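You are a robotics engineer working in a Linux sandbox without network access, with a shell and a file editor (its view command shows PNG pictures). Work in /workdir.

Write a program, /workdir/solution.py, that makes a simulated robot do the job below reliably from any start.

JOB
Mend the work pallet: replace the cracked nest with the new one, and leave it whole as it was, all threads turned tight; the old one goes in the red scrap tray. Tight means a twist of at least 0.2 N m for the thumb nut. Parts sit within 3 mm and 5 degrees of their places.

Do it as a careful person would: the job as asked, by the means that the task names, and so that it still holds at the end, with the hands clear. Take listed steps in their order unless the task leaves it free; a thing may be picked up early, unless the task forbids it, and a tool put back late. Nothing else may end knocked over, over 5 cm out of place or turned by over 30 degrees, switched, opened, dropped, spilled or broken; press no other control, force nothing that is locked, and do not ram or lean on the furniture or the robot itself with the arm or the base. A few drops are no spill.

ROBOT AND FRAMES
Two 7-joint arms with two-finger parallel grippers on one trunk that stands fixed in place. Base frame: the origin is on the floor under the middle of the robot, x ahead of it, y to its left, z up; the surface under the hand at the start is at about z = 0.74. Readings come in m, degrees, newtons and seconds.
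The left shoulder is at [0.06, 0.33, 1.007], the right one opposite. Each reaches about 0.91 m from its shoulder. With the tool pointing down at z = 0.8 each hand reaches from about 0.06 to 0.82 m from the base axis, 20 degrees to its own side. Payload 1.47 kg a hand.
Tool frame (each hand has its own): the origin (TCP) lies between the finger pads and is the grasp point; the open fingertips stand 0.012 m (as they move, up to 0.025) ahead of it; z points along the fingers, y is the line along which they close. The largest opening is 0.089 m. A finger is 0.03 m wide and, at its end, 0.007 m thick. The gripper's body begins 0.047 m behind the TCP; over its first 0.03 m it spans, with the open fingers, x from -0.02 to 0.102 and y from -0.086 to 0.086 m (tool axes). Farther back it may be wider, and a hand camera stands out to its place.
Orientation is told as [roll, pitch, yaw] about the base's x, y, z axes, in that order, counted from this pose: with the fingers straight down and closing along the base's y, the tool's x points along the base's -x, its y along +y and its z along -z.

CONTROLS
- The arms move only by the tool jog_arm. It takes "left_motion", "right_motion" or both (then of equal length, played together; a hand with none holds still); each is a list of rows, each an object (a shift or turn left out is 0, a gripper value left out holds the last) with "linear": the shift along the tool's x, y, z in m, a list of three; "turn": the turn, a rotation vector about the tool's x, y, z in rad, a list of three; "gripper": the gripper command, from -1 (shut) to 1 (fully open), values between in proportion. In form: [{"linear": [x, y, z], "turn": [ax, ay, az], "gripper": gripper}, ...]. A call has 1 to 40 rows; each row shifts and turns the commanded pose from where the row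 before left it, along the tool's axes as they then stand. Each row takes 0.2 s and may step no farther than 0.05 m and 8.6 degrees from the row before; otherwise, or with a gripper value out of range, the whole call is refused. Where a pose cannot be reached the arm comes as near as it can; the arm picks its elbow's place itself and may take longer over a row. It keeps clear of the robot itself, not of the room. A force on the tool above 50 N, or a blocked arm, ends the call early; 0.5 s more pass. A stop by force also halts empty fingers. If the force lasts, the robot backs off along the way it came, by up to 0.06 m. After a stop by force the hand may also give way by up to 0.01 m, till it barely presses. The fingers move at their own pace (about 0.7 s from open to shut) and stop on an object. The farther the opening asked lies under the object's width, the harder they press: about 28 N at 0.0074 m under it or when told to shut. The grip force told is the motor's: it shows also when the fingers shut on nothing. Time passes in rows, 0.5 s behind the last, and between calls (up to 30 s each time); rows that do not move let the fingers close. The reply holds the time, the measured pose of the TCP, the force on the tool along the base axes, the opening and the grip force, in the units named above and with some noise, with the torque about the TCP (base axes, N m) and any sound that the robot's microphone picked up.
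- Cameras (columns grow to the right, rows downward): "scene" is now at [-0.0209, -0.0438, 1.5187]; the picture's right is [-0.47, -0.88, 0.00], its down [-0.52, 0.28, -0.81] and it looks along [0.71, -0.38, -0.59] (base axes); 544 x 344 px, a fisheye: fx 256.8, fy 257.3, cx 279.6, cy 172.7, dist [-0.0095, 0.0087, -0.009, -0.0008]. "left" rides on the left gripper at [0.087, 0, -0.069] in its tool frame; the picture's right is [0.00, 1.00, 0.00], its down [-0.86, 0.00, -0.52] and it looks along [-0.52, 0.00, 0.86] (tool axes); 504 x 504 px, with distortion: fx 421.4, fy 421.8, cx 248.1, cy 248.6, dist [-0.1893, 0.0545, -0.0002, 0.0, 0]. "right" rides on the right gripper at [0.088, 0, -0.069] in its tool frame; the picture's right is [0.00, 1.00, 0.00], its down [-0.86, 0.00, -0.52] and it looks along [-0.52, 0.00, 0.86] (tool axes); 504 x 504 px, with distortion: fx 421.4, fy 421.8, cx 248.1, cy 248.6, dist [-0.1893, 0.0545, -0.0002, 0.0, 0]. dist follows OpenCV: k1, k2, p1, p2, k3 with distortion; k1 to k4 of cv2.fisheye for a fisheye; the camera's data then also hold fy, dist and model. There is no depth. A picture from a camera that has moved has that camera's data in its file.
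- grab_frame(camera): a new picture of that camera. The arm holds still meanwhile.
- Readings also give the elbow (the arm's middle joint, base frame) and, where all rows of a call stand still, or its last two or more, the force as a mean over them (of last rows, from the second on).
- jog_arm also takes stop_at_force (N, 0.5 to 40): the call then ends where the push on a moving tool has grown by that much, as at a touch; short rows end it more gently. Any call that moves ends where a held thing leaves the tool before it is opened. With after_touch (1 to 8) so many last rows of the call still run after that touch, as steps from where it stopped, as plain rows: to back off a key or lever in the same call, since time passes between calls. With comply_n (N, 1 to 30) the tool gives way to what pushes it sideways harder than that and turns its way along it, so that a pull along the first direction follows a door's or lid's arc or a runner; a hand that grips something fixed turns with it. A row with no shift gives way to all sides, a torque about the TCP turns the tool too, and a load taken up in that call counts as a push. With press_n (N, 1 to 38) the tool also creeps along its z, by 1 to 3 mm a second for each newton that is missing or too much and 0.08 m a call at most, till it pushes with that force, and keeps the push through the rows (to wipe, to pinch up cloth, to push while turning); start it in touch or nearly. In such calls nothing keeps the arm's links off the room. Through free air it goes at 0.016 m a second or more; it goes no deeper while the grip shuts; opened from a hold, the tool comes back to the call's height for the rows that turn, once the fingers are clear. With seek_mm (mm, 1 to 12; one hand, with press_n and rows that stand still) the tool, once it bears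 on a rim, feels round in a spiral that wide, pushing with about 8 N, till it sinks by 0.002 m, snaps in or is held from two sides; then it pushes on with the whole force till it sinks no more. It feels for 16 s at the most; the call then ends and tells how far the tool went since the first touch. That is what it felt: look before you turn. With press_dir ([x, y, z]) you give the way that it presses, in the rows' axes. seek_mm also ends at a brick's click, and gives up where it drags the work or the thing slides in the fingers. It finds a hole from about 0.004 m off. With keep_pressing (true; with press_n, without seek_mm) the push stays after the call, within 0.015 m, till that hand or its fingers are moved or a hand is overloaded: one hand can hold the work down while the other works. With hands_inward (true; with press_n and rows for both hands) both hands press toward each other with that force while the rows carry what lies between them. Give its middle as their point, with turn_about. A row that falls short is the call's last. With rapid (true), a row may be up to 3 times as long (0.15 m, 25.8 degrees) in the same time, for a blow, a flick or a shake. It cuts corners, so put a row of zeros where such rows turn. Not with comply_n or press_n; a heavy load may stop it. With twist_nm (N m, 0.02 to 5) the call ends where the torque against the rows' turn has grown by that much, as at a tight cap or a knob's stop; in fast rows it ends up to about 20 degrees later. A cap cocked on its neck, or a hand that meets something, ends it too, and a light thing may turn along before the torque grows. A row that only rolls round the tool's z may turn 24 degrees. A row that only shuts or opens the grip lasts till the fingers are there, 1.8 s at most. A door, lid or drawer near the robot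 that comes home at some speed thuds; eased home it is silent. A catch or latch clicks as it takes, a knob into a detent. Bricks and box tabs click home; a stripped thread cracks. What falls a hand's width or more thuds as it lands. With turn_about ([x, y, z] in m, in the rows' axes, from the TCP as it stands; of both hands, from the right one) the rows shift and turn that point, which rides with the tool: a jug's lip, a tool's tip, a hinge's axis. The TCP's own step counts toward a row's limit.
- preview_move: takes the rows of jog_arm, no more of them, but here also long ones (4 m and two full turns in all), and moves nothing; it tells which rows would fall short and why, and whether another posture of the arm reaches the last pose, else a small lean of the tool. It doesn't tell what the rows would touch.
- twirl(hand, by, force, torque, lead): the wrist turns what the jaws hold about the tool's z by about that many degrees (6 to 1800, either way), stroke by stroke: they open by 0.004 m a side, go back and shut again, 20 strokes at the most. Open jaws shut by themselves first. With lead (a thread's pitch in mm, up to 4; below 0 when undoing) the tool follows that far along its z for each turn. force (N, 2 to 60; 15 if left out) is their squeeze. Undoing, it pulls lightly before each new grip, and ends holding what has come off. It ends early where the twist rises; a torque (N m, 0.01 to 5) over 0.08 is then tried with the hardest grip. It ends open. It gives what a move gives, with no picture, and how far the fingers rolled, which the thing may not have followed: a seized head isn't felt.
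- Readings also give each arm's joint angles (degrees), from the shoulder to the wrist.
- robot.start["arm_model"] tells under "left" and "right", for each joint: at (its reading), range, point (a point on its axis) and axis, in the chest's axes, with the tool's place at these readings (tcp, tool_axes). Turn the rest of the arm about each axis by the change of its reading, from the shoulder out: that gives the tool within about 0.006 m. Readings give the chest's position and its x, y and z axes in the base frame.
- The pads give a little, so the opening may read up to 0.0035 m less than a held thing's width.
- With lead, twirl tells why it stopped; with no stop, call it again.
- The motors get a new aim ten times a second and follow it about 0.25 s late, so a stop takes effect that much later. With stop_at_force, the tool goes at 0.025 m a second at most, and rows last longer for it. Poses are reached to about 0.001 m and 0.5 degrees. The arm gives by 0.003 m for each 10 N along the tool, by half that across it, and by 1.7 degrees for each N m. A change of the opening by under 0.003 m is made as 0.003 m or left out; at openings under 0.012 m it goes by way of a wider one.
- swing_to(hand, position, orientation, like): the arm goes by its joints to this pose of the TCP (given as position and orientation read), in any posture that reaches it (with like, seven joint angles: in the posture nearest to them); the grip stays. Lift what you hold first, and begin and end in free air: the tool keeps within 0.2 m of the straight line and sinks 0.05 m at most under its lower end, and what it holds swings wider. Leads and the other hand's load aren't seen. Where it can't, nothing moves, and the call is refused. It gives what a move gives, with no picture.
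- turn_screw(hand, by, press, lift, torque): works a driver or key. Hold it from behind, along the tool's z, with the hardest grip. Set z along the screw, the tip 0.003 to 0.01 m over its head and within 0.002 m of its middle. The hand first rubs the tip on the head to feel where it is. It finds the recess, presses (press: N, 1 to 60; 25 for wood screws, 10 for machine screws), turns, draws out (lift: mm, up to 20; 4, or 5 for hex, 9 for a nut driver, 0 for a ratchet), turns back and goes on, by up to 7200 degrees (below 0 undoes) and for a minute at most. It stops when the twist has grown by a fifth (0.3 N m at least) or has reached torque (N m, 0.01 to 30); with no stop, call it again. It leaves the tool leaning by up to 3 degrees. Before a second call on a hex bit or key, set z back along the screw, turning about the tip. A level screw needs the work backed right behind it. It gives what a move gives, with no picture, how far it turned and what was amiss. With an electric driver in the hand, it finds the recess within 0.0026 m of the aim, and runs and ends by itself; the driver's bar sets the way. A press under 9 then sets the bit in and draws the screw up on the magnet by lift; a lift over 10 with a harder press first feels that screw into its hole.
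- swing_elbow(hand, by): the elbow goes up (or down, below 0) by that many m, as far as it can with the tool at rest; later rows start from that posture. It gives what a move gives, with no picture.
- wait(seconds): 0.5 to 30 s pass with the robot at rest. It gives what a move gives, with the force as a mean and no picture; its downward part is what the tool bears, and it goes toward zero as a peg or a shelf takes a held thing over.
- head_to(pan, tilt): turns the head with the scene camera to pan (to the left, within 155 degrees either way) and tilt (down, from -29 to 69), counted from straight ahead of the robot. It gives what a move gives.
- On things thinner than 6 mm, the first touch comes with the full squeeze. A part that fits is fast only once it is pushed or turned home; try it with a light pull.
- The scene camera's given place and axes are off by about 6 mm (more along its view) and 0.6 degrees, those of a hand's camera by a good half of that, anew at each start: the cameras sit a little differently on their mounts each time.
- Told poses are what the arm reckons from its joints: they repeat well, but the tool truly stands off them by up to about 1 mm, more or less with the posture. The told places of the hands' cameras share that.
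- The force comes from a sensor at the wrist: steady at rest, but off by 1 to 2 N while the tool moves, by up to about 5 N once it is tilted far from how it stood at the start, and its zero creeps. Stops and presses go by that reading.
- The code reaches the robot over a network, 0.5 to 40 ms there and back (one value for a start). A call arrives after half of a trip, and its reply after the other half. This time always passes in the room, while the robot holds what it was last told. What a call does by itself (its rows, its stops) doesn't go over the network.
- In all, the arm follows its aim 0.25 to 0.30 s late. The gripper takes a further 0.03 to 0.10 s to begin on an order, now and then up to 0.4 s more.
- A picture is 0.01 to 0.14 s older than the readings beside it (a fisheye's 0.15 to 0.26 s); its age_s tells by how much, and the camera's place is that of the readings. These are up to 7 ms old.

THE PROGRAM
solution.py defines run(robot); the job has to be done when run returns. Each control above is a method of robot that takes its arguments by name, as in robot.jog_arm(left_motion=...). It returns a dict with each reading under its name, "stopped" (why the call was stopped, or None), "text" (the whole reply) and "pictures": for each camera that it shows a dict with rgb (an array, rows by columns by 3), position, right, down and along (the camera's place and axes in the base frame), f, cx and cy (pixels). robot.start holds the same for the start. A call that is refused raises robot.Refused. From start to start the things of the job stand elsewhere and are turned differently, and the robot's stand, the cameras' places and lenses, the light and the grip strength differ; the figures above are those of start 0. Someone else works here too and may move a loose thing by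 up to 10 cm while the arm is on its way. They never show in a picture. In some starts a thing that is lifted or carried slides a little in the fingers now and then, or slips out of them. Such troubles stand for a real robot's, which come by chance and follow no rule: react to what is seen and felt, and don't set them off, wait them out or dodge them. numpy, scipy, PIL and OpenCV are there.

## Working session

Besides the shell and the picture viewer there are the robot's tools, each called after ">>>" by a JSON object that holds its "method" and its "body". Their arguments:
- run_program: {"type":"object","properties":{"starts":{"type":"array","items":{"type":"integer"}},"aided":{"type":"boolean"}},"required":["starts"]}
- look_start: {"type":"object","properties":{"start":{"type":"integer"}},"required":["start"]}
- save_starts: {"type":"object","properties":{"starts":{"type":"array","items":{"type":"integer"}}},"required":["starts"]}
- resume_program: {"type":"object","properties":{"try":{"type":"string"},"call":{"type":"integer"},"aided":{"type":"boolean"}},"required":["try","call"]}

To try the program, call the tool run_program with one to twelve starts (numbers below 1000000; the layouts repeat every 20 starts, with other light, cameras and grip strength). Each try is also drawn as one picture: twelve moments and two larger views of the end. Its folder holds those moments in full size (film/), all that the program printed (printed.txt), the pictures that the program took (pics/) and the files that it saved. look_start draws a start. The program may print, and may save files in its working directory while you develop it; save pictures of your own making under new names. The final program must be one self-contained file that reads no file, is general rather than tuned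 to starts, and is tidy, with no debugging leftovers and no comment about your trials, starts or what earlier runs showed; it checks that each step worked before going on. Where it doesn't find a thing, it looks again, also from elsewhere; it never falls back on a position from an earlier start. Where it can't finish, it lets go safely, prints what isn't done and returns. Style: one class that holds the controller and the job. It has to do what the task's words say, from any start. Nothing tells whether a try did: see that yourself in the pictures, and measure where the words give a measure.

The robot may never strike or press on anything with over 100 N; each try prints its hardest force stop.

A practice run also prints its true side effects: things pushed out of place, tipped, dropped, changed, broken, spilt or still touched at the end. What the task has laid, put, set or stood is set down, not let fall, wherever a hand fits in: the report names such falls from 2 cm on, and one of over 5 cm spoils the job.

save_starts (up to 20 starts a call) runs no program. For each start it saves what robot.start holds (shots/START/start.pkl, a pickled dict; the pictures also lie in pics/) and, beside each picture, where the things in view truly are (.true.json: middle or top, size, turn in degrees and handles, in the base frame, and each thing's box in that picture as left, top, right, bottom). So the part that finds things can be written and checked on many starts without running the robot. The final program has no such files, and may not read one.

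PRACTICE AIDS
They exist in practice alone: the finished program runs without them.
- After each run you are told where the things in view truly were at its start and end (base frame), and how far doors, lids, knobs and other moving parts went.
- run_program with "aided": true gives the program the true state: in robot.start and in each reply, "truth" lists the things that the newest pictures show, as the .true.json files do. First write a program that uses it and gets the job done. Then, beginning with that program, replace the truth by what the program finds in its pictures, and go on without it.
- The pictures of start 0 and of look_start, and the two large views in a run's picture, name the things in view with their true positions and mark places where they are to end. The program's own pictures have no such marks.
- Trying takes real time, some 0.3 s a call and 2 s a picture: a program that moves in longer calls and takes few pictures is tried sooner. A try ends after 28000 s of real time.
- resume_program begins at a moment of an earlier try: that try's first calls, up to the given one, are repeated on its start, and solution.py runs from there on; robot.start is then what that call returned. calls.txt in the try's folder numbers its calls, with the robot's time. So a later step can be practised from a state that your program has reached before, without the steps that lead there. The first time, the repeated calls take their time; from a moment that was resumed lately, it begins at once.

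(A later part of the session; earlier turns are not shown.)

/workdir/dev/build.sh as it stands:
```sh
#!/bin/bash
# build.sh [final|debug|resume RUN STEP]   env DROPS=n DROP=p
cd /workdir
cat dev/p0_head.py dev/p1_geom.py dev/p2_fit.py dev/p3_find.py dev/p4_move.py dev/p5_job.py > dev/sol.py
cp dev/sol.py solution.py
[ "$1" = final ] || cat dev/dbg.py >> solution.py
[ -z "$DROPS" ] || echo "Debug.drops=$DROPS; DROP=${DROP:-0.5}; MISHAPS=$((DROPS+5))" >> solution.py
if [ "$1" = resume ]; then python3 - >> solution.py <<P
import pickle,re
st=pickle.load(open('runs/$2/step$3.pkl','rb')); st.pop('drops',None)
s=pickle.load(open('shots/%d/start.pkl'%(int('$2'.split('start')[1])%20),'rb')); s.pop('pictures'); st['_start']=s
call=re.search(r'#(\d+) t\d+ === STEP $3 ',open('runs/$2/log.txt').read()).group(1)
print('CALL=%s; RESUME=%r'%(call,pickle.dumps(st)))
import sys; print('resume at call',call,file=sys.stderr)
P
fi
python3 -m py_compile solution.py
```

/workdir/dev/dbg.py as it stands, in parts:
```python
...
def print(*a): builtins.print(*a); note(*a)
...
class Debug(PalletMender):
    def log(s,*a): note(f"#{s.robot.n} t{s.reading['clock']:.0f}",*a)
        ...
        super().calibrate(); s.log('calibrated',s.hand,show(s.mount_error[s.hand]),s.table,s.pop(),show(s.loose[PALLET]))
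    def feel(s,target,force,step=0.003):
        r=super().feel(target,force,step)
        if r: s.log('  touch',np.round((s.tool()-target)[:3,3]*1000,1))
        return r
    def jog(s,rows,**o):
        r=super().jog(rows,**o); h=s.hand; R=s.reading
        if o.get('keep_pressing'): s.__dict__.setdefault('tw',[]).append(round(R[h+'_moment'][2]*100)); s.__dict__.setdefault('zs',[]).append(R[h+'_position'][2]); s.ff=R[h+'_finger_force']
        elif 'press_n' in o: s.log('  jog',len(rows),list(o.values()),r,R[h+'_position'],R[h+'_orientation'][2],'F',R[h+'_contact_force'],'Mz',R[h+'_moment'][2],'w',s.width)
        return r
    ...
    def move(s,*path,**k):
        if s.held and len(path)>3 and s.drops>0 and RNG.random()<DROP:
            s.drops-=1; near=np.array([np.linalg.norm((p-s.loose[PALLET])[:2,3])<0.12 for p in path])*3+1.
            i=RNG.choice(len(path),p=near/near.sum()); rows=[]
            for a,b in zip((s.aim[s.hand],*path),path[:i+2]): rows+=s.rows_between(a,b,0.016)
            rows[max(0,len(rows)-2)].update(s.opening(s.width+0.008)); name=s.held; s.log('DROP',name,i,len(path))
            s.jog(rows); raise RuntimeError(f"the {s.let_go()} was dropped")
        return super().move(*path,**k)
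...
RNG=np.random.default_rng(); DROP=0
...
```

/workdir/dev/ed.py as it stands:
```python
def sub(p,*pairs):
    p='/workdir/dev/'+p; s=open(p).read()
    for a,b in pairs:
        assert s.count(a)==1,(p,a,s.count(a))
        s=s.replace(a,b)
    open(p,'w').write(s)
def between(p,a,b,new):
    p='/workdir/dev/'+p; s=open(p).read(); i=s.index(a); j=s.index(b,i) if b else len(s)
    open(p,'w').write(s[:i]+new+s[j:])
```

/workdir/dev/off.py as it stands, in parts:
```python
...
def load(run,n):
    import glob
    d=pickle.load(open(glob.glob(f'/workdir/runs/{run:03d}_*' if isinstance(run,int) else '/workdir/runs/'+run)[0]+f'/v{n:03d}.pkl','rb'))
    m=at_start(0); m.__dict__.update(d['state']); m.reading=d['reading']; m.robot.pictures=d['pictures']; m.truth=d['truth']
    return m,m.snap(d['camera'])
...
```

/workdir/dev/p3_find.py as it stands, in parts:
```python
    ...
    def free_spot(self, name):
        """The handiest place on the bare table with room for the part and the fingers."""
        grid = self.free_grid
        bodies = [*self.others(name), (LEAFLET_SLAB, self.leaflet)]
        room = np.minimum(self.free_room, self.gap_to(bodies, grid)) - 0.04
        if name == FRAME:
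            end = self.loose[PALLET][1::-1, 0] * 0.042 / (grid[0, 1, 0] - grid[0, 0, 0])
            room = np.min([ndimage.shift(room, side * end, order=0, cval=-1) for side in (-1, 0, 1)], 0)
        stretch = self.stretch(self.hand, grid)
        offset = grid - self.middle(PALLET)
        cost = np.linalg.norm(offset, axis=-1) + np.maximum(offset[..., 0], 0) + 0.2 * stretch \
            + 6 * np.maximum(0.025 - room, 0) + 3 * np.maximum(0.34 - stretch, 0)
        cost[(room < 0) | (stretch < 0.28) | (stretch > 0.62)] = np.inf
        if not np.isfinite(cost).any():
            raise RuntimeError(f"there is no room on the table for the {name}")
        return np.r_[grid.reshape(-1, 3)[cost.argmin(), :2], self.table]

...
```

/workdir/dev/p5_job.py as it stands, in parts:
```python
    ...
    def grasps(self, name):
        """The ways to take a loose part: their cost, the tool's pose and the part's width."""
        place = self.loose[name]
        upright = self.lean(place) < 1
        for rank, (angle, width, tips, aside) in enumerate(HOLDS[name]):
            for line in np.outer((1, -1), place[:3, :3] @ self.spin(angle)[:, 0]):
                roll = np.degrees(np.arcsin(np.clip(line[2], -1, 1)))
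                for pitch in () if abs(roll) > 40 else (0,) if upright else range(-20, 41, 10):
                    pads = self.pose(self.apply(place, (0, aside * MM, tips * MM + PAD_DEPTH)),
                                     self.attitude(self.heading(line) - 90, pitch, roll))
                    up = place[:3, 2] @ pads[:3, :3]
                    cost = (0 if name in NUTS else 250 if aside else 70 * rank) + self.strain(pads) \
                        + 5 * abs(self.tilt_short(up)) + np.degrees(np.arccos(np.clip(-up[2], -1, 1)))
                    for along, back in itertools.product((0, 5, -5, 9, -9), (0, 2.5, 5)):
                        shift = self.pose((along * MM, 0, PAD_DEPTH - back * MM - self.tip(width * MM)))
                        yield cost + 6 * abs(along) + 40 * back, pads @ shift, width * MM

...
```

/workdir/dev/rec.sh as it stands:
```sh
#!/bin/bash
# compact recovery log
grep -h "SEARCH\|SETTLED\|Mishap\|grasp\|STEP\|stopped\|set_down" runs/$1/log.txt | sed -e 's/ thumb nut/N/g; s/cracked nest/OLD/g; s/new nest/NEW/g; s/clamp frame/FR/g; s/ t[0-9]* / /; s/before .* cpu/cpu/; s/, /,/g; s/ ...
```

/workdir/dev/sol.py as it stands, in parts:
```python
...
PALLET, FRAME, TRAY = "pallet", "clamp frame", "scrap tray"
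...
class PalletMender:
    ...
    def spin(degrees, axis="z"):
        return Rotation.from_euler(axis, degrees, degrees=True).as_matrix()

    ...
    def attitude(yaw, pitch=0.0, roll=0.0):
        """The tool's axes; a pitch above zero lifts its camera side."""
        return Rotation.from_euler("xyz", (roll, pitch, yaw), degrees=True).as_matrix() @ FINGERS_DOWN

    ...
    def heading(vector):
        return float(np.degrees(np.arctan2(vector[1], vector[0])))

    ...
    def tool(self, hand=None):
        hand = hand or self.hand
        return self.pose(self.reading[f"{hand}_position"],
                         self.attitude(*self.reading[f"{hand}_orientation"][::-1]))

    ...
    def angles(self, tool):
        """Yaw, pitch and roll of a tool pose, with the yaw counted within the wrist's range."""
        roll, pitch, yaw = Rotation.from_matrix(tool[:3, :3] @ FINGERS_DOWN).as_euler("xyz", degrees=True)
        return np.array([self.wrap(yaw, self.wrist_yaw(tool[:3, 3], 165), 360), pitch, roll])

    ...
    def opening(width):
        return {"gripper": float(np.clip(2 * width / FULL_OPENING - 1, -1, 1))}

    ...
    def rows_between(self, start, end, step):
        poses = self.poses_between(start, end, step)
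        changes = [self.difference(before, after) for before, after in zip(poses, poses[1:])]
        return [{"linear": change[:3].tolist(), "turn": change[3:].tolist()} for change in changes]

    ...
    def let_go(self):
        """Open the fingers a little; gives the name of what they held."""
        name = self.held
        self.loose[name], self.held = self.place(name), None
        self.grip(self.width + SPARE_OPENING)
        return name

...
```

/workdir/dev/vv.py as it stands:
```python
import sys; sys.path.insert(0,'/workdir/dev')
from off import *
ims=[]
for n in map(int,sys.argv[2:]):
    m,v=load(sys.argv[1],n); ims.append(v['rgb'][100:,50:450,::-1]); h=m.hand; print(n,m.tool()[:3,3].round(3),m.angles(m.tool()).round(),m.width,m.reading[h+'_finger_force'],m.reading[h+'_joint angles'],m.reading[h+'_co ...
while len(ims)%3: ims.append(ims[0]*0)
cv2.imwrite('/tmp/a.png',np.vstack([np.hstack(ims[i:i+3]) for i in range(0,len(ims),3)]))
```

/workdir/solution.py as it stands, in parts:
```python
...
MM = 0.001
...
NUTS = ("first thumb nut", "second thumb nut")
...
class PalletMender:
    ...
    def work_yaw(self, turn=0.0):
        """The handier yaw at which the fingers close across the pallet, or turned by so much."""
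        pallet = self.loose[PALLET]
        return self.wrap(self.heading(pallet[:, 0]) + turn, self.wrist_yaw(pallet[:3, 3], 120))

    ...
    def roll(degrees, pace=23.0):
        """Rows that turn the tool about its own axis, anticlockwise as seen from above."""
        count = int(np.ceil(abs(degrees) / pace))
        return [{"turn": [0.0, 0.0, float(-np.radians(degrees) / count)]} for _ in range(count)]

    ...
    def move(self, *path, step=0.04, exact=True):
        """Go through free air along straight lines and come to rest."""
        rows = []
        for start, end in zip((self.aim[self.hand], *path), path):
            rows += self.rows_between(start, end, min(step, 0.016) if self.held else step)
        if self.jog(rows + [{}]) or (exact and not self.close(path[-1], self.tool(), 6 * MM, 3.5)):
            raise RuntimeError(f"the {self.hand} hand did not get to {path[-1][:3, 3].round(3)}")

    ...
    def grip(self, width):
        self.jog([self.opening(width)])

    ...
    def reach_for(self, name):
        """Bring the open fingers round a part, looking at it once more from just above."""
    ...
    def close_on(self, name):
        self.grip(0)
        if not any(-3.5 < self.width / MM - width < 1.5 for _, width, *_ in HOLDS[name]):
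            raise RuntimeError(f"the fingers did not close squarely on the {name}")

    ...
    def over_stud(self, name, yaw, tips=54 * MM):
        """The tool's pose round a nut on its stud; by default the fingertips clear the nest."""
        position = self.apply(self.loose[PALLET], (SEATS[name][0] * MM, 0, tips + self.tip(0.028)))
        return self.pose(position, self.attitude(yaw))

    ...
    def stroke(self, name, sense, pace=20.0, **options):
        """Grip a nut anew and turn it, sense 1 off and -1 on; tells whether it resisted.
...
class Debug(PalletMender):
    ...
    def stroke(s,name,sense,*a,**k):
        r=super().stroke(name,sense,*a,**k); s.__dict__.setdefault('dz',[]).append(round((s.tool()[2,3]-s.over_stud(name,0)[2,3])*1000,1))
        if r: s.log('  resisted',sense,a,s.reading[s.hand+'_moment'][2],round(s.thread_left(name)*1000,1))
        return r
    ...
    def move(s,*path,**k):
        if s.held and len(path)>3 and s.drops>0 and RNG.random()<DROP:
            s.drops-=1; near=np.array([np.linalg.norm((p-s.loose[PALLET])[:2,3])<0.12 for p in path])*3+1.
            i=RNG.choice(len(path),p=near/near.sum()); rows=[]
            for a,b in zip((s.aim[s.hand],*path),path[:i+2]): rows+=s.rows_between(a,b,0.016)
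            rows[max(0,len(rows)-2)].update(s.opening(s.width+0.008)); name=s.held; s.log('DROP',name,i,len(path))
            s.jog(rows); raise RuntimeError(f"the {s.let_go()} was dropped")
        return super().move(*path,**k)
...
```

>>> {"method": "run_program", "body": {"starts": [40,41,42,43,44,45,46,48,49,50,51,59], "aided": true}}

```text
start 40: the program ran to its end; ended at 975 s after 567 calls; force stops 0; side effects: none; picture: runs/021_start40/film.png
truly, at the start (base frame, m): number four pallet middle [0.484, -0.024, 0.763], turned -112.0 degrees; new nest middle [0.665, 0.176, 0.755], turned -10.0 degrees; clamp frame middle [0.484, -0.024, 0.77], turned -112.0 degrees; thumb nut middle [0.504, 0.026, 0.787], turned -112.0 degrees; thumb nut middle [0.464, -0.074, 0.787], turned -112.0 degrees; cracked nest middle [0.484, -0.024, 0.775], turned -112.0 degrees; red scrap tray top [0.51, -0.28, 0.744], turned -90.0 degrees; red scrap tray middle [0.51, -0.28, 0.755], turned -90.0 degrees; pallet leaflet middle [0.758, -0.145, 0.873], turned -100.0 degrees
truly, at the end (base frame, m): number four pallet middle [0.472, -0.03, 0.763], turned -99.0 degrees; new nest middle [0.471, -0.03, 0.775], turned -99.0 degrees; clamp frame middle [0.471, -0.03, 0.77], turned -99.0 degrees; thumb nut middle [0.48, 0.023, 0.787], turned 153.0 degrees; thumb nut middle [0.463, -0.083, 0.787], turned -107.0 degrees; cracked nest middle [0.512, -0.282, 0.759], turned -97.0 degrees; red scrap tray top [0.51, -0.28, 0.744], turned -90.0 degrees; red scrap tray middle [0.51, -0.28, 0.755], turned -90.0 degrees
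Mishap: the first thumb nut was dropped.
Mishap: the first thumb nut was dropped.
Mishap: the clamp frame slipped out of the fingers.
Mishap: the clamp frame was dropped.
Mishap: the clamp frame is held by its edge and needs a new grip.
The first thumb nut is tight at 0.29 N m.
The second thumb nut is tight at 0.31 N m.
The pallet is mended.

start 41: the program ran to its end; ended at 1002 s after 567 calls; force stops 0; side effects: none; picture: runs/021_start41/film.png
truly, at the start (base frame, m): number four pallet middle [0.407, -0.056, 0.763], turned -101.0 degrees; new nest middle [0.334, 0.229, 0.755], turned 27.0 degrees; clamp frame middle [0.407, -0.056, 0.77], turned -101.0 degrees; thumb nut middle [0.417, -0.003, 0.787], turned -101.0 degrees; thumb nut middle [0.397, -0.109, 0.787], turned -101.0 degrees; cracked nest middle [0.407, -0.056, 0.775], turned -101.0 degrees; red scrap tray top [0.51, -0.23, 0.744], turned -90.0 degrees; pallet leaflet middle [0.656, 0.091, 0.873], turned -110.0 degrees; red scrap tray middle [0.51, -0.23, 0.755], turned -90.0 degrees
truly, at the end (base frame, m): number four pallet middle [0.419, -0.052, 0.763], turned -96.0 degrees; new nest middle [0.42, -0.052, 0.775], turned -96.0 degrees; clamp frame middle [0.42, -0.051, 0.77], turned -96.0 degrees; thumb nut middle [0.425, 0.002, 0.787], turned 160.0 degrees; thumb nut middle [0.414, -0.106, 0.787], turned -163.0 degrees; cracked nest middle [0.513, -0.23, 0.759], turned -40.0 degrees; red scrap tray top [0.51, -0.23, 0.744], turned -90.0 degrees; red scrap tray middle [0.51, -0.23, 0.755], turned -90.0 degrees
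Mishap: the clamp frame was dropped.
Mishap: the clamp frame was dropped.
Mishap: the clamp frame was dropped.
Mishap: the clamp frame was dropped.
Mishap: the new nest slipped out of the fingers.
The first thumb nut is tight at 0.33 N m.
The second thumb nut is tight at 0.31 N m.
The pallet is mended.

start 42: the program ran to its end; ended at 1036 s after 631 calls; force stops 0; side effects: none; picture: runs/021_start42/film.png
truly, at the start (base frame, m): number four pallet middle [0.455, 0.112, 0.763], turned -99.0 degrees; new nest middle [0.317, 0.356, 0.755], turned -54.0 degrees; clamp frame middle [0.455, 0.112, 0.77], turned -99.0 degrees; thumb nut middle [0.463, 0.166, 0.787], turned -99.0 degrees; thumb nut middle [0.446, 0.059, 0.787], turned -99.0 degrees; cracked nest middle [0.455, 0.112, 0.775], turned -99.0 degrees; red scrap tray top [0.46, -0.18, 0.744], turned -90.0 degrees; pallet leaflet middle [0.685, -0.058, 0.873], turned -80.0 degrees; red scrap tray middle [0.46, -0.18, 0.755], turned -90.0 degrees
truly, at the end (base frame, m): number four pallet middle [0.479, 0.111, 0.763], turned -96.0 degrees; new nest middle [0.479, 0.112, 0.775], turned -96.0 degrees; clamp frame middle [0.479, 0.112, 0.77], turned -96.0 degrees; thumb nut middle [0.484, 0.165, 0.787], turned -84.0 degrees; thumb nut middle [0.473, 0.057, 0.787], turned -15.0 degrees; cracked nest middle [0.463, -0.18, 0.759], turned -128.0 degrees; red scrap tray top [0.46, -0.18, 0.744], turned -90.0 degrees; red scrap tray middle [0.46, -0.18, 0.755], turned -90.0 degrees
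Mishap: the first thumb nut slipped out of the fingers.
Mishap: the new nest was dropped.
Mishap: the new nest was dropped.
Mishap: the clamp frame was dropped.
Mishap: the clamp frame was dropped.
The first thumb nut is tight at 0.31 N m.
The second thumb nut is tight at 0.29 N m.
The pallet is mended.

start 43: the program ran to its end; ended at 968 s after 575 calls; force stops 0; side effects: none; picture: runs/021_start43/film.png
truly, at the start (base frame, m): number four pallet middle [0.526, -0.07, 0.763], turned -74.0 degrees; new nest middle [0.377, -0.06, 0.755], turned -54.0 degrees; clamp frame middle [0.526, -0.07, 0.77], turned -74.0 degrees; thumb nut middle [0.511, -0.018, 0.787], turned -74.0 degrees; thumb nut middle [0.541, -0.122, 0.787], turned -74.0 degrees; cracked nest middle [0.526, -0.07, 0.775], turned -74.0 degrees; red scrap tray top [0.51, -0.28, 0.744], turned -90.0 degrees; red scrap tray middle [0.51, -0.28, 0.755], turned -90.0 degrees; pallet leaflet middle [0.77, -0.058, 0.873], turned -108.0 degrees
truly, at the end (base frame, m): number four pallet middle [0.536, -0.069, 0.763], turned -74.0 degrees; new nest middle [0.536, -0.069, 0.775], turned -74.0 degrees; clamp frame middle [0.536, -0.069, 0.77], turned -74.0 degrees; thumb nut middle [0.521, -0.017, 0.787], turned 61.0 degrees; thumb nut middle [0.551, -0.121, 0.787], turned -120.0 degrees; cracked nest middle [0.514, -0.283, 0.759], turned -72.0 degrees; red scrap tray top [0.511, -0.283, 0.744], turned -89.0 degrees; red scrap tray middle [0.511, -0.283, 0.755], turned -89.0 degrees
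Mishap: the clamp frame was dropped.
Mishap: the clamp frame is held by its edge and needs a new grip.
Mishap: the clamp frame is held by its edge and needs a new grip.
Mishap: the clamp frame is held by its edge and needs a new grip.
Mishap: the clamp frame was dropped.
The first thumb nut is tight at 0.32 N m.
The second thumb nut is tight at 0.33 N m.
The pallet is mended.

start 44: the program ran to its end; ended at 961 s after 561 calls; force stops 0; side effects: none; picture: runs/021_start44/film.png
truly, at the start (base frame, m): number four pallet middle [0.442, 0.118, 0.763], turned -136.0 degrees; new nest middle [0.435, 0.286, 0.755], turned -72.0 degrees; clamp frame middle [0.442, 0.118, 0.77], turned -136.0 degrees; thumb nut middle [0.481, 0.155, 0.787], turned -136.0 degrees; thumb nut middle [0.403, 0.08, 0.787], turned -136.0 degrees; cracked nest middle [0.442, 0.118, 0.775], turned -136.0 degrees; red scrap tray top [0.506, -0.058, 0.744], turned 179.0 degrees; red scrap tray middle [0.506, -0.058, 0.755], turned 179.0 degrees; pallet leaflet middle [0.698, 0.163, 0.873], turned -90.0 degrees
truly, at the end (base frame, m): number four pallet middle [0.453, 0.108, 0.763], turned -133.0 degrees; new nest middle [0.453, 0.108, 0.775], turned -133.0 degrees; clamp frame middle [0.454, 0.108, 0.77], turned -133.0 degrees; thumb nut middle [0.49, 0.148, 0.787], turned -112.0 degrees; thumb nut middle [0.417, 0.069, 0.787], turned -19.0 degrees; cracked nest middle [0.516, -0.071, 0.759], turned -136.0 degrees; red scrap tray top [0.513, -0.072, 0.744], turned -177.0 degrees
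Mishap: the first thumb nut was dropped.
Mishap: the clamp frame was dropped.
Mishap: the clamp frame was dropped.
Mishap: the cracked nest was dropped.
The first thumb nut is tight at 0.32 N m.
The second thumb nut is tight at 0.32 N m.
The pallet is mended.

start 45: the program ran to its end; ended at 881 s after 519 calls; force stops 0; side effects: none; picture: runs/021_start45/film.png
truly, at the start (base frame, m): number four pallet middle [0.488, 0.022, 0.763], turned -112.0 degrees; new nest middle [0.536, 0.227, 0.755], turned 24.0 degrees; clamp frame middle [0.488, 0.022, 0.77], turned -112.0 degrees; thumb nut middle [0.508, 0.072, 0.787], turned -112.0 degrees; thumb nut middle [0.468, -0.028, 0.787], turned -112.0 degrees; cracked nest middle [0.488, 0.022, 0.775], turned -112.0 degrees; red scrap tray top [0.56, -0.18, 0.744], turned -90.0 degrees; red scrap tray middle [0.56, -0.18, 0.755], turned -90.0 degrees; pallet leaflet middle [0.794, -0.023, 0.873], turned -105.0 degrees
truly, at the end (base frame, m): number four pallet middle [0.489, 0.027, 0.763], turned -118.0 degrees; new nest middle [0.489, 0.027, 0.775], turned 62.0 degrees; clamp frame middle [0.489, 0.027, 0.77], turned -118.0 degrees; thumb nut middle [0.515, 0.075, 0.787], turned -95.0 degrees; thumb nut middle [0.464, -0.021, 0.787], turned -96.0 degrees; cracked nest middle [0.562, -0.18, 0.759], turned -82.0 degrees; red scrap tray top [0.56, -0.18, 0.744], turned -90.0 degrees; red scrap tray middle [0.56, -0.18, 0.755], turned -90.0 degrees
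Mishap: the clamp frame was dropped.
Mishap: the clamp frame was dropped.
Mishap: the cracked nest was dropped.
Mishap: the cracked nest was dropped.
The first thumb nut is tight at 0.30 N m.
The second thumb nut is tight at 0.31 N m.
The pallet is mended.

start 46: the program ran to its end; ended at 1060 s after 615 calls; force stops 0; side effects: none; picture: runs/021_start46/film.png
truly, at the start (base frame, m): number four pallet middle [0.357, 0.031, 0.763], turned -100.0 degrees; new nest middle [0.508, 0.116, 0.755], turned 143.0 degrees; clamp frame middle [0.357, 0.031, 0.77], turned -100.0 degrees; thumb nut middle [0.367, 0.084, 0.787], turned -100.0 degrees; thumb nut middle [0.348, -0.022, 0.787], turned -100.0 degrees; cracked nest middle [0.357, 0.031, 0.775], turned -100.0 degrees; red scrap tray top [0.46, -0.23, 0.744], turned -90.0 degrees; red scrap tray middle [0.46, -0.23, 0.755], turned -90.0 degrees; pallet leaflet middle [0.714, 0.098, 0.873], turned -95.0 degrees
truly, at the end (base frame, m): number four pallet middle [0.381, 0.043, 0.763], turned -81.0 degrees; new nest middle [0.381, 0.044, 0.775], turned 99.0 degrees; clamp frame middle [0.381, 0.044, 0.77], turned -81.0 degrees; thumb nut middle [0.373, 0.097, 0.787], turned 151.0 degrees; thumb nut middle [0.389, -0.01, 0.787], turned -123.0 degrees; cracked nest middle [0.462, -0.23, 0.759], turned -79.0 degrees; red scrap tray top [0.46, -0.23, 0.744], turned -90.0 degrees; red scrap tray middle [0.46, -0.23, 0.755], turned -90.0 degrees
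Mishap: the second thumb nut was dropped.
Mishap: the second thumb nut was dropped.
Mishap: the second thumb nut was dropped.
Mishap: the second thumb nut was dropped.
Mishap: the second thumb nut slipped out of the fingers.
The first thumb nut is tight at 0.31 N m.
The second thumb nut is tight at 0.31 N m.
The pallet is mended.

start 48: the program ran to its end; ended at 1097 s after 640 calls; force stops 0; side effects: none; picture: runs/021_start48/film.png
truly, at the start (base frame, m): number four pallet middle [0.33, 0.121, 0.763], turned -100.0 degrees; new nest middle [0.442, 0.105, 0.755], turned -100.0 degrees; clamp frame middle [0.33, 0.121, 0.77], turned -100.0 degrees; thumb nut middle [0.339, 0.174, 0.787], turned -100.0 degrees; thumb nut middle [0.321, 0.068, 0.787], turned -100.0 degrees; cracked nest middle [0.33, 0.121, 0.775], turned -100.0 degrees; red scrap tray top [0.421, -0.089, 0.744], turned -180.0 degrees; red scrap tray middle [0.421, -0.089, 0.755], turned -180.0 degrees; pallet leaflet middle [0.687, 0.147, 0.873], turned -95.0 degrees
truly, at the end (base frame, m): number four pallet middle [0.342, 0.115, 0.763], turned -102.0 degrees; new nest middle [0.342, 0.115, 0.775], turned -102.0 degrees; clamp frame middle [0.342, 0.114, 0.77], turned -101.0 degrees; thumb nut middle [0.353, 0.168, 0.787], turned -77.0 degrees; thumb nut middle [0.331, 0.062, 0.787], turned -109.0 degrees; cracked nest middle [0.423, -0.089, 0.759], turned -128.0 degrees; red scrap tray top [0.421, -0.089, 0.744], turned -180.0 degrees
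Mishap: the first thumb nut was dropped.
Mishap: the first thumb nut was dropped.
Mishap: the first thumb nut was dropped.
Mishap: the clamp frame was dropped.
Mishap: the clamp frame is not seen between the fingers.
Mishap: the clamp frame is not seen between the fingers.
Mishap: the clamp frame is not seen between the fingers.
Mishap: the fingers met something on the way to the clamp frame.
The first thumb nut is tight at 0.33 N m.
The second thumb nut is tight at 0.33 N m.
The pallet is mended.

start 49: the program ran to its end; ended at 868 s after 495 calls; force stops 0; side effects: none; picture: runs/021_start49/film.png
truly, at the start (base frame, m): number four pallet middle [0.37, -0.023, 0.763], turned -103.0 degrees; new nest middle [0.505, 0.018, 0.755], turned 3.0 degrees; clamp frame middle [0.37, -0.023, 0.77], turned -103.0 degrees; thumb nut middle [0.381, 0.03, 0.787], turned -103.0 degrees; thumb nut middle [0.358, -0.076, 0.787], turned -103.0 degrees; cracked nest middle [0.37, -0.023, 0.775], turned -103.0 degrees; red scrap tray top [0.46, -0.28, 0.744], turned -90.0 degrees; red scrap tray middle [0.46, -0.28, 0.755], turned -90.0 degrees; pallet leaflet middle [0.676, 0.083, 0.873], turned -94.0 degrees
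truly, at the end (base frame, m): number four pallet middle [0.369, -0.028, 0.763], turned -105.0 degrees; new nest middle [0.369, -0.028, 0.775], turned -105.0 degrees; clamp frame middle [0.369, -0.029, 0.77], turned -105.0 degrees; thumb nut middle [0.383, 0.024, 0.787], turned 152.0 degrees; thumb nut middle [0.355, -0.08, 0.787], turned -123.0 degrees; cracked nest middle [0.462, -0.281, 0.759], turned -102.0 degrees; red scrap tray top [0.46, -0.28, 0.744], turned -90.0 degrees; red scrap tray middle [0.46, -0.28, 0.755], turned -90.0 degrees
Mishap: the first thumb nut was dropped.
Mishap: the new nest was dropped.
The first thumb nut is tight at 0.32 N m.
The second thumb nut is tight at 0.31 N m.
The pallet is mended.

start 50: the program ran to its end; ended at 950 s after 559 calls; force stops 0; side effects: none; picture: runs/021_start50/film.png
truly, at the start (base frame, m): number four pallet middle [0.572, -0.042, 0.763], turned -95.0 degrees; new nest middle [0.498, 0.248, 0.755], turned 144.0 degrees; clamp frame middle [0.572, -0.042, 0.77], turned -95.0 degrees; thumb nut middle [0.577, 0.012, 0.787], turned -95.0 degrees; thumb nut middle [0.567, -0.096, 0.787], turned -95.0 degrees; cracked nest middle [0.572, -0.042, 0.775], turned -95.0 degrees; red scrap tray top [0.56, -0.23, 0.744], turned -90.0 degrees; red scrap tray middle [0.56, -0.23, 0.755], turned -90.0 degrees; pallet leaflet middle [0.775, 0.103, 0.873], turned -82.0 degrees
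truly, at the end (base frame, m): number four pallet middle [0.582, -0.042, 0.763], turned -94.0 degrees; new nest middle [0.581, -0.041, 0.775], turned 86.0 degrees; clamp frame middle [0.582, -0.042, 0.77], turned -94.0 degrees; thumb nut middle [0.586, 0.012, 0.787], turned -73.0 degrees; thumb nut middle [0.577, -0.096, 0.787], turned 44.0 degrees; cracked nest middle [0.547, -0.219, 0.759], turned -69.0 degrees; red scrap tray top [0.56, -0.232, 0.744], turned -90.0 degrees; red scrap tray middle [0.56, -0.232, 0.755], turned -90.0 degrees
Mishap: the clamp frame was dropped.
Mishap: the cracked nest was dropped.
Mishap: the cracked nest was dropped.
Mishap: the new nest was dropped.
The first thumb nut is tight at 0.31 N m.
The second thumb nut is tight at 0.30 N m.
The pallet is mended.

start 51: the program ran to its end; ended at 890 s after 506 calls; force stops 0; side effects: none; picture: runs/021_start51/film.png
truly, at the start (base frame, m): number four pallet middle [0.372, -0.024, 0.763], turned -120.0 degrees; new nest middle [0.544, 0.173, 0.755], turned 145.0 degrees; clamp frame middle [0.372, -0.024, 0.77], turned -120.0 degrees; thumb nut middle [0.399, 0.023, 0.787], turned -120.0 degrees; thumb nut middle [0.345, -0.071, 0.787], turned -120.0 degrees; cracked nest middle [0.372, -0.024, 0.775], turned -120.0 degrees; red scrap tray top [0.393, -0.208, 0.744], turned 100.0 degrees; red scrap tray middle [0.393, -0.208, 0.755], turned 100.0 degrees; pallet leaflet middle [0.721, -0.147, 0.873], turned -74.0 degrees
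truly, at the end (base frame, m): number four pallet middle [0.37, -0.02, 0.763], turned -122.0 degrees; new nest middle [0.37, -0.02, 0.775], turned 58.0 degrees; clamp frame middle [0.37, -0.019, 0.77], turned -122.0 degrees; thumb nut middle [0.399, 0.026, 0.787], turned -101.0 degrees; thumb nut middle [0.341, -0.066, 0.787], turned -110.0 degrees; cracked nest middle [0.399, -0.178, 0.759], turned -179.0 degrees; red scrap tray top [0.393, -0.208, 0.744], turned 100.0 degrees; red scrap tray middle [0.393, -0.208, 0.755], turned 100.0 degrees
Mishap: the first thumb nut was dropped.
Mishap: the cracked nest was dropped.
Mishap: the clamp frame was dropped.
Mishap: the clamp frame was dropped.
The first thumb nut is tight at 0.32 N m.
The second thumb nut is tight at 0.31 N m.
The pallet is mended.

start 59: the program ran to its end; ended at 542 s after 290 calls; force stops 0; side effects: none; picture: runs/021_start59/film.png
truly, at the start (base frame, m): number four pallet middle [0.34, 0.043, 0.763], turned -127.0 degrees; new nest middle [0.482, 0.188, 0.755], turned -108.0 degrees; clamp frame middle [0.34, 0.043, 0.77], turned -127.0 degrees; thumb nut middle [0.373, 0.086, 0.787], turned -127.0 degrees; thumb nut middle [0.308, 0.0, 0.787], turned -127.0 degrees; cracked nest middle [0.34, 0.043, 0.775], turned -127.0 degrees; red scrap tray top [0.46, -0.18, 0.744], turned -90.0 degrees; red scrap tray middle [0.46, -0.18, 0.755], turned -90.0 degrees; pallet leaflet middle [0.645, 0.093, 0.873], turned -92.0 degrees
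truly, at the end (base frame, m): number four pallet middle [0.339, 0.044, 0.763], turned -127.0 degrees; new nest middle [0.482, 0.188, 0.755], turned -108.0 degrees; clamp frame middle [0.327, -0.063, 0.761], turned -142.0 degrees; thumb nut middle [0.372, 0.149, 0.752], turned -89.0 degrees; thumb nut middle [0.256, -0.087, 0.752], turned -122.0 degrees; cracked nest middle [0.339, 0.043, 0.775], turned -127.0 degrees; red scrap tray top [0.46, -0.18, 0.744], turned -90.0 degrees; red scrap tray middle [0.46, -0.18, 0.755], turned -90.0 degrees
Mishap: the second thumb nut was dropped.
Mishap: the clamp frame was dropped.
Mishap: the clamp frame was dropped.
Mishap: the clamp frame lies so that it cannot be gripped.
Mishap: the clamp frame lies so that it cannot be gripped.
Mishap: the clamp frame lies so that it cannot be gripped.
Mishap: the clamp frame lies so that it cannot be gripped.
Mishap: the clamp frame lies so that it cannot be gripped.
Mishap: the clamp frame lies so that it cannot be gripped.
Not done: put the cracked nest in the scrap tray; fit the new nest; fit the clamp frame; screw the first thumb nut tight; screw the second thumb nut tight; check the pallet.
```

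```bash
cd /workdir; for s in 59 43 48; do echo "-- $s"; dev/rec.sh 021_start$s 190 | grep -v "SEARCH\|set_down" | grep -A14 -m1 "FR was dropped"; done
```

```text
-- 59
Mishap: the FR was dropped.
#193 SETTLED FR False  [0.39,0.64,0.38,0.46,0.87,0.88,0.87,0.88,0.87,0.88,0.87,0.88,0.25,0.36,0.28,0.33,0.24,0.26,0.24,0.26,0.27,0.28] [333,-74,757] lean 30 [([0.334,-0.074],0.74,-144,30)]
#193   grasp [36.  0. 30.] 0.0096 crowd 0 strain 35 [-0,-21.3,26][180,0.2,180]
#196   grasp [36.  0. 30.] 0.0096 crowd 0 strain 30 [-0,-21.3,26][180,0.2,180]
Mishap: the FR was dropped.
#222 SETTLED FR False  [0.18,0.2,0.48,0.38,0.87,0.91,0.87,0.91,0.87,0.91,0.29,0.33,0.24,0.26,0.24,0.31,0.28,0.31,0.19,0.25,0.19,0.24] [326,-63,761] lean 41 [([0.327,-0.063],0.74,-142,41)]
Mishap: the FR lies so that it cannot be gripped.
#235 SETTLED FR False  [0.17,0.24,0.3,0.17,0.83,0.88,0.84,0.87,0.84,0.87,0.27,0.34,0.32,0.38,0.26,0.3,0.21,0.37,0.23,0.24,0.38,0.4] [326,-63,761] lean 41 [([0.327,-0.063],0.74,-142,41)]
Mishap: the FR lies so that it cannot be gripped.
#248 SETTLED FR False  [0.17,0.2,0.4,0.31,0.23,0.26,0.85,0.89,0.85,0.89,0.25,0.24,0.28,0.38,0.28,0.26,0.23,0.3,0.32,0.32,0.25,0.22] [326,-63,761] lean 41 [([0.327,-0.063],0.74,-142,41)]
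Mishap: the FR lies so that it cannot be gripped.
#261 SETTLED FR False  [0.13,0.16,0.39,0.28,0.22,0.23,0.22,0.25,0.85,0.88,0.21,0.27,0.27,0.32,0.22,0.28,0.26,0.28,0.2,0.27,0.25,0.28] [326,-63,761] lean 41 [([0.327,-0.063],0.74,-142,41)]
Mishap: the FR lies so that it cannot be gripped.
#274 SETTLED FR False  [0.13,0.2,0,0,0.83,0.88,0.84,0.88,0.84,0.88,0.35,0.38,0.24,0.31,0.22,0.26,0.24,0.31,0.19,0.22,0.24,0.29] [326,-63,761] lean 41 [([0.327,-0.063],0.74,-142,41)]
Mishap: the FR lies so that it cannot be gripped.
-- 43
Mishap: the FR was dropped.
#190 SETTLED FR True  [0.97,0.97,0,0,0.54,0.53,0.45,0.49,0.4,0.44,0.97,0.97,0.97,0.97,0.97,0.97,0.97,0.97,0.97,0.97,0.56,0.55] [592,-17,746] lean 0 [([0.593,-0.017],0.74,-71,0)]
#190 === STEP 4 scrap ('OLD',) cpu 11.4
#227 === STEP 5 put_on ('NEW',) cpu 13.4
#246 === STEP 6 put_on ('FR',) cpu 14.2
#246   grasp [-71.   0.   0.] 0.0096 crowd 37 strain 120 [0,-21.3,26][180,0,-0]
#249   grasp [-72.   0.   0.] 0.0096 crowd 37 strain 121 [-0,-21.3,26][180,0,-0]
Mishap: the FR is held by its edge and needs a new grip.
#269 SETTLED FR True  [0.78,0.89,0,0.31,0.38,0.19,0.3,0.39,0.41,0.46,0.78,0.89,0.78,0.89,0.78,0.89,0.78,0.89,0.78,0.89,0.29,0.38] [450,-132,746] lean 0 [([0.45,-0.131],0.74,-69,0)]
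#269 === STEP 7 put_on ('FR',) cpu 18.6
#269   grasp [-69.   0.   0.] 0.0096 crowd 34 strain 6 [0,21.3,26][180,0,-0]
#272   grasp [-69.   0.   0.] 0.0096 crowd 34 strain 1 [0,21.3,26][180,0,-0]
Mishap: the FR is held by its edge and needs a new grip.
#292 SETTLED FR True  [0.83,0.97,0,0,0.36,0.36,0.22,0.31,0.38,0.38,0.32,0.36,0.83,0.97,0.83,0.97,0.83,0.97,0.83,0.97,0.32,0.35] [447,-133,746] lean 0 [([0.446,-0.133],0.74,-70,0)]
#292 === STEP 8 put_on ('FR',) cpu 22.7
-- 48
Mishap: the FR was dropped.
#299 SETTLED FR False  [0.39,0.38,0.24,0.3,0.4,0.49,0.35,0.4,0.41,0.48,0.95,0.95,0.95,0.95,0.95,0.95,0.36,0.41,0.33,0.37,0.37,0.46] [296,-34,759] lean 33 [([0.295,-0.033],0.74,-108,33)]
#299   grasp [ 72. -20.  33.] 0.0096 crowd 41 strain 52 [6.1,-20.7,25.1][178.4,-16.6,-168.9]
#302   grasp [ 72. -20.  33.] 0.0096 crowd 43 strain 51 [6.1,-20.7,25.1][178.4,-16.6,-168.9]
Mishap: the FR is not seen between the fingers.
#320 SETTLED FR False  [0.43,0.5,0.16,0.17,0.33,0.4,0.41,0.51,0.42,0.49,0.95,0.96,0.95,0.96,0.95,0.96,0.35,0.39,0.36,0.4,0.45,0.5] [293,-30,759] lean 33 [([0.292,-0.029],0.74,-98,33)]
#320   grasp [ 82. -20.  33.] 0.0096 crowd 22 strain 53 [6.1,-20.7,30.1][178.4,-16.8,-168.9]
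#323   grasp [ 82. -20.  33.] 0.0096 crowd 22 strain 53 [6.1,-20.7,30.1][178.4,-16.8,-168.9]
Mishap: the FR is not seen between the fingers.
#341 SETTLED FR False  [0.53,0.41,0.24,0.29,0.36,0.41,0.35,0.38,0.31,0.32,0.41,0.38,0.96,0.98,0.96,0.98,0.96,0.98,0.33,0.43,0.32,0.36] [293,-26,759] lean 33 [([0.292,-0.025],0.74,-85,33)]
#341   grasp [ 95. -20.  33.] 0.0096 crowd 54 strain 56 [6.1,-20.7,30.1][178.4,-16.6,-168.9]
#344   grasp [ 95. -20.  33.] 0.0096 crowd 56 strain 55 [6.1,-20.7,30.1][178.4,-16.6,-168.9]
Mishap: the FR is not seen between the fingers.
#362 SETTLED FR False  [0.32,0.65,0.22,0.27,0.41,0.47,0.3,0.36,0.32,0.39,0.35,0.37,0.96,0.98,0.96,0.98,0.96,0.98,0.96,0.98,0.4,0.48] [292,-24,759] lean 33 [([0.291,-0.022],0.74,-73,33)]
#362   grasp [107.   0.  33.] 0.052000000000000005 crowd 610 strain 49 [5,-0,24.2][180,-0,180]
```

```bash
cd /workdir/dev; ls ../runs/021_start48/v3[0-1]*.pkl | tr '\n' ' '; cat > /tmp/v.py <<'E'
import sys; sys.path.insert(0,'/workdir/dev')
from off import *
ims=[]
for a in sys.argv[1:]:
    if 'start' in a: run=a; continue
    m,v=load(run,int(a)); ims.append(cv2.resize(v['rgb'][...,::-1],(400,400),interpolation=cv2.INTER_AREA)); h=m.hand; print(a,m.tool()[:3,3].round(3),m.angles(m.tool()).round(),m.width,m.reading[h+'_finger_force'],m.reading[h+'_contact_force'])
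while len(ims)%3: ims.append(ims[0]*0)
cv2.imwrite('/tmp/a.png',np.vstack([np.hstack(ims[i:i+3]) for i in range(0,len(ims),3)]))
E
cp /tmp/v.py vv.py; python3 vv.py 021_start59 222 021_start43 269 021_start48 299 302 306 327
```

```text
../runs/021_start48/v302.pkl ../runs/021_start48/v306.pkl ../runs/021_start48/v314.pkl ../runs/021_start48/v316.pkl ../runs/021_start48/v318.pkl 222 [ 0.322 -0.104  0.904] [84. -0.  0.] 0.07 0.1 [0.1, 0.1, -0.1]
269 [ 0.447 -0.117  0.91 ] [-115.    0.   -0.] 0.07 0.0 [-0.3, 0.3, 0.2]
299 [ 0.287 -0.096  0.909] [81.  0. -0.] 0.0705 0.1 [-0.4, -0.1, -0.3]
302 [ 0.299 -0.049  0.834] [ 72. -20.  32.] 0.0203 0.0 [0.0, -0.6, -0.4]
306 [ 0.288 -0.037  0.787] [ 71. -20.  33.] 0.0091 27.3 [0.9, -0.7, -0.1]
327 [ 0.288 -0.037  0.792] [ 82. -20.  32.] 0.0091 27.5 [0.3, -1.2, 2.1]
```

View /tmp/a.png

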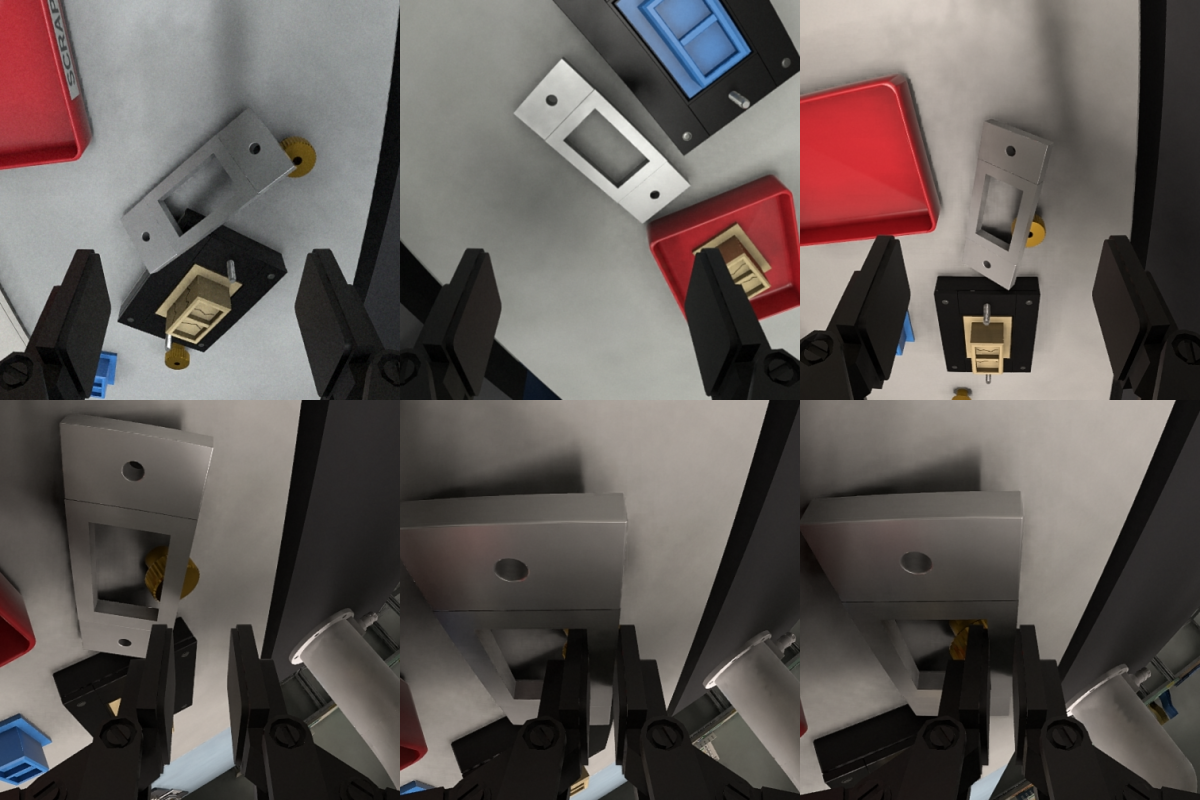

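```bash
cd /workdir/dev; cat > /tmp/e.py <<'E'
import sys; sys.path.insert(0,'/workdir/dev')
from ed import *
sub('p5_job.py',('abs(roll) > 40','abs(roll) > 62'),
('self.attitude(self.heading(line) - 90, pitch, roll))','self.attitude(self.heading(line) - 90, 0, roll) @ self.spin(pitch, "y"))'))
sub('p3_find.py',('''        stretch = self.stretch(self.hand, grid)
        offset''','''        cramped = np.maximum((0.035 if name == FRAME else 0.025) - room, 0)
        stretch = self.stretch(self.hand, grid)
        offset'''),('6 * np.maximum(0.025 - room, 0)','400 * cramped ** 2'))
sub('dbg.py',('''    def feel(s,target,force,step=0.003):
''','''    def feel(s,target,force,step=0.003):
        rows=s.rows_between(s.aim[s.hand],target,step)
        if s.held and s.drops>0 and len(rows)>2 and RNG.random()<DROP/3:
            s.drops-=1; i=RNG.integers(1,len(rows)); s.log('DROP in feel',s.held,i,len(rows))
            s.jog(rows[:i],stop_at_force=force); raise RuntimeError(f"the {s.let_go()} was dropped (feel)")
'''),('''            rows[max(0,len(rows)-2)].update(s.opening(s.width+0.008)); name''','''            rows[-1].update(s.opening(s.width+0.008)); name'''))
E
python3 /tmp/e.py; DROPS=6 DROP=0.25 ./build.sh debug;  cd ..; grep -h "spun" runs/021_start*/log.txt | sed 's/.*\[//' | cut -d, -f1 | sort -n | tr '\n' ' '; echo; grep -H "out of reach" runs/021*/log.txt | sed -e "s/runs.//; s/.log.txt//; s/jog_arm None//; s/hand out of reach, approached as far as the arm can//; s/(1 is at the shoulder)//g" | cut -c1-200 | head; grep -H "MOVED pallet leaf" runs/021*/log.txt | head; for s in 40 41 42 46; do grep -B4 -A1 "slipped out" runs/021_start$s/log.txt | cut -c1-160; grep -A12 "slipped out" runs/021_start$s/log.txt | grep SETTLED | sed 's/\[[0-9., ]*\]//' | cut -c1-200; done
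```

```text
-3.5 -3.3 -3.3 -3.3 -3.3 -3.2 -3.2 -3.1 -3.1 -3.0 -3.0 -3.0 -2.9 -2.9 -2.9 -2.8 -2.8 -2.7 -2.7 -2.6 -2.6 -2.6 -2.5 -2.4 -2.3 -2.3 -2.2 -2.2 -2.1 -2.1 -2.0 -2.0 -1.9 -1.7 -1.7 -1.7 -1.6 -1.6 -1.1 -0.9 -0.5 -0.5 -0.3 -0.3 0.0] 0.1 0.1 0.2 0.2 0.2] 
021_start46:  #303  {'left ': 'row 1 (row 1: the arm would meet the other arm; short by 0.006 m and 0.0 degrees)'}
#217 t409 === STEP 4 take_off ('clamp frame',) cpu 8.2
#220 t411 spot pallet True [0.85] [470.5, -23.0, 740.2][0.0, 0.0, 82.4] [([0.471, -0.022], 0.74, -97.0, 0)]
#220 t411 spot clamp frame True [0.97] [-0.3, 0.1, 25.4][0.0, 0.0, 0.1] [([0.471, -0.022], 0.765, -97.0, 0)]
  #225 jog_arm stopped in row 8 (left hand): the held thing left the tool; the commanded pose is now the measured one {}
Mishap: the clamp frame slipped out of the fingers.
#233 t431 spot pallet True [0.84, 0.91, 0.87] [470.4, -23.3, 740.2][0.0, 0.0, 82.4] [([0.471, -0.022], 0.74, -97.0, 0)]
#239 t438 SETTLED clamp frame True mounted  [471.0, -22.0, 771.0] lean 1 [([0.471, -0.021], 0.765, -97.0, 0)]
#262 t473 SETTLED clamp frame True   [381.0, -86.0, 746.0] lean 0 [([0.382, -0.085], 0.74, -97.0, 0)]
#316 t559 === STEP 7 put_on ('new nest',) cpu 26.6
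#319 t564 spot new nest True [0.89] [334.2, 228.9, 740.0][0.0, 0.0, 27.1] [([0.334, 0.229], 0.74, 27.0, 0)]
#324 t569 took new nest [0.68, 0.59] [-1.5, -0.8, 35.5][179.8, 0.0, 179.9] bias [0.5, -0.0, -0.7][0.0, 0.0, 0.0] w 0.0319 27.9
  #325 jog_arm stopped in row 8 (right hand): the held thing left the tool; the commanded pose is now the measured one {}
Mishap: the new nest slipped out of the fingers.
#333 t584 spot pallet True [0.96] [409.6, -56.7, 740.3][0.0, 0.0, 80.3] [([0.409, -0.056], 0.74, -100.0, 0)]
#339 t591 SETTLED new nest True   [351.0, 166.0, 756.0] lean 0 [([0.351, 0.167], 0.74, 0.0, 0)]
#81 t158   wrench (0.27, 0.0)
#83 t161   wrench (-0.23, -0.02)
#85 t162 took first thumb nut [0.94, 0.93] [-0.6, 0.1, 37.0][179.9, -0.1, -169.9] bias [0.5, 0.1, -0.5][0.0, 0.0, 0.0] w 0.0276 27.9
  #86 jog_arm stopped in row 7 (left hand): the held thing left the tool; the commanded pose is now the measured one {}
Mishap: the first thumb nut slipped out of the fingers.
#94 t178 spot pallet True [0.81] [456.2, 113.8, 740.1][0.0, 0.0, 81.4] [([0.455, 0.114], 0.74, -98.0, 0)]
#100 t184 SETTLED first thumb nut False   [386.0, 75.0, 753.0] lean 67 [([0.463, 0.167], 0.775, -98.0, 0), ([0.385, 0.075], 0.732, -90.0, 66)]
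#265 t474   grasp [ 18. -20.   0.] 0.028 crowd 38 strain 20 [1.8, 0.0, 5.0][0.0, 23.6, 0.0]
#268 t480 spot second thumb nut True [0.71, 0.28] [368.8, -92.5, 765.1][-180.0, -3.6, -161.9] [([0.368, -0.092], 0.74, 166.0, 180), ([0.372, 0.186], 0.74, -65.0
#268 t480   grasp [ 18. -20.   0.] 0.028 crowd 38 strain 14 [1.8, -0.0, 5.0][0.0, 23.6, 0.0]
  #273 jog_arm stopped in row 4 (left hand): the held thing left the tool; the commanded pose is now the measured one {}
Mishap: the second thumb nut slipped out of the fingers.
#281 t498 spot pallet True [0.8, 0.79, 0.99] [378.5, 32.4, 740.3][0.0, 0.0, 102.4] [([0.378, 0.032], 0.74, -78.0, 0)]
#287 t505 SETTLED second thumb nut False   [369.0, -93.0, 753.0] lean 178 [([0.369, -0.093], 0.74, 166.0, 180), ([0.372, 0.186], 0.74, -65.0, 0)]
```

```bash
cd /workdir/dev; ./build.sh resume 021_start45 1; cat >> ../solution.py <<'E'
_j=Debug.jog
def jog(s,rows,**o):
    r=_j(s,rows,**o); h=s.hand; base=s.over_stud(NUTS[0],0)[2,3]
    builtins.print(len(rows),list(o),'z %.1f aim %.1f'%((s.tool()[2,3]-base)*1000,(s.aim[h][2,3]-base)*1000),'F',s.reading[h+'_contact_force'][2],'w',s.width,'rows dz %.1f'%(-1000*sum(x.get('linear',[0,0,0])[2] for x in rows))); return r
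Debug.jog=jog
def go(s):
    name=NUTS[0]; s.reach_for(name)
    s.move(s.over_stud(name, s.work_yaw() - 15, 52.8 * MM)); s.close_on(name)
    s.jog([{}] + s.roll(30, 6), press_n=6); builtins.print(s.reading['text'][-700:])
    s.jog([{}]*3); s.grip(0.037); s.jog([{}]*3); s.jog([{}]*3); s.jog(s.roll(10,5)+[{}]); s.jog([{'linear':[0,0,-0.003]},{}]); s.jog([{'linear':[0,0,-0.003]},{}])
    s.reach_for(name); s.stroke(name,1); s.stroke(name,1); s.stroke(name,1,12,press_n=4); s.stroke(name,1); s.stroke(name,1)
Debug.run=go
E
```

```text
resume at call 23
```

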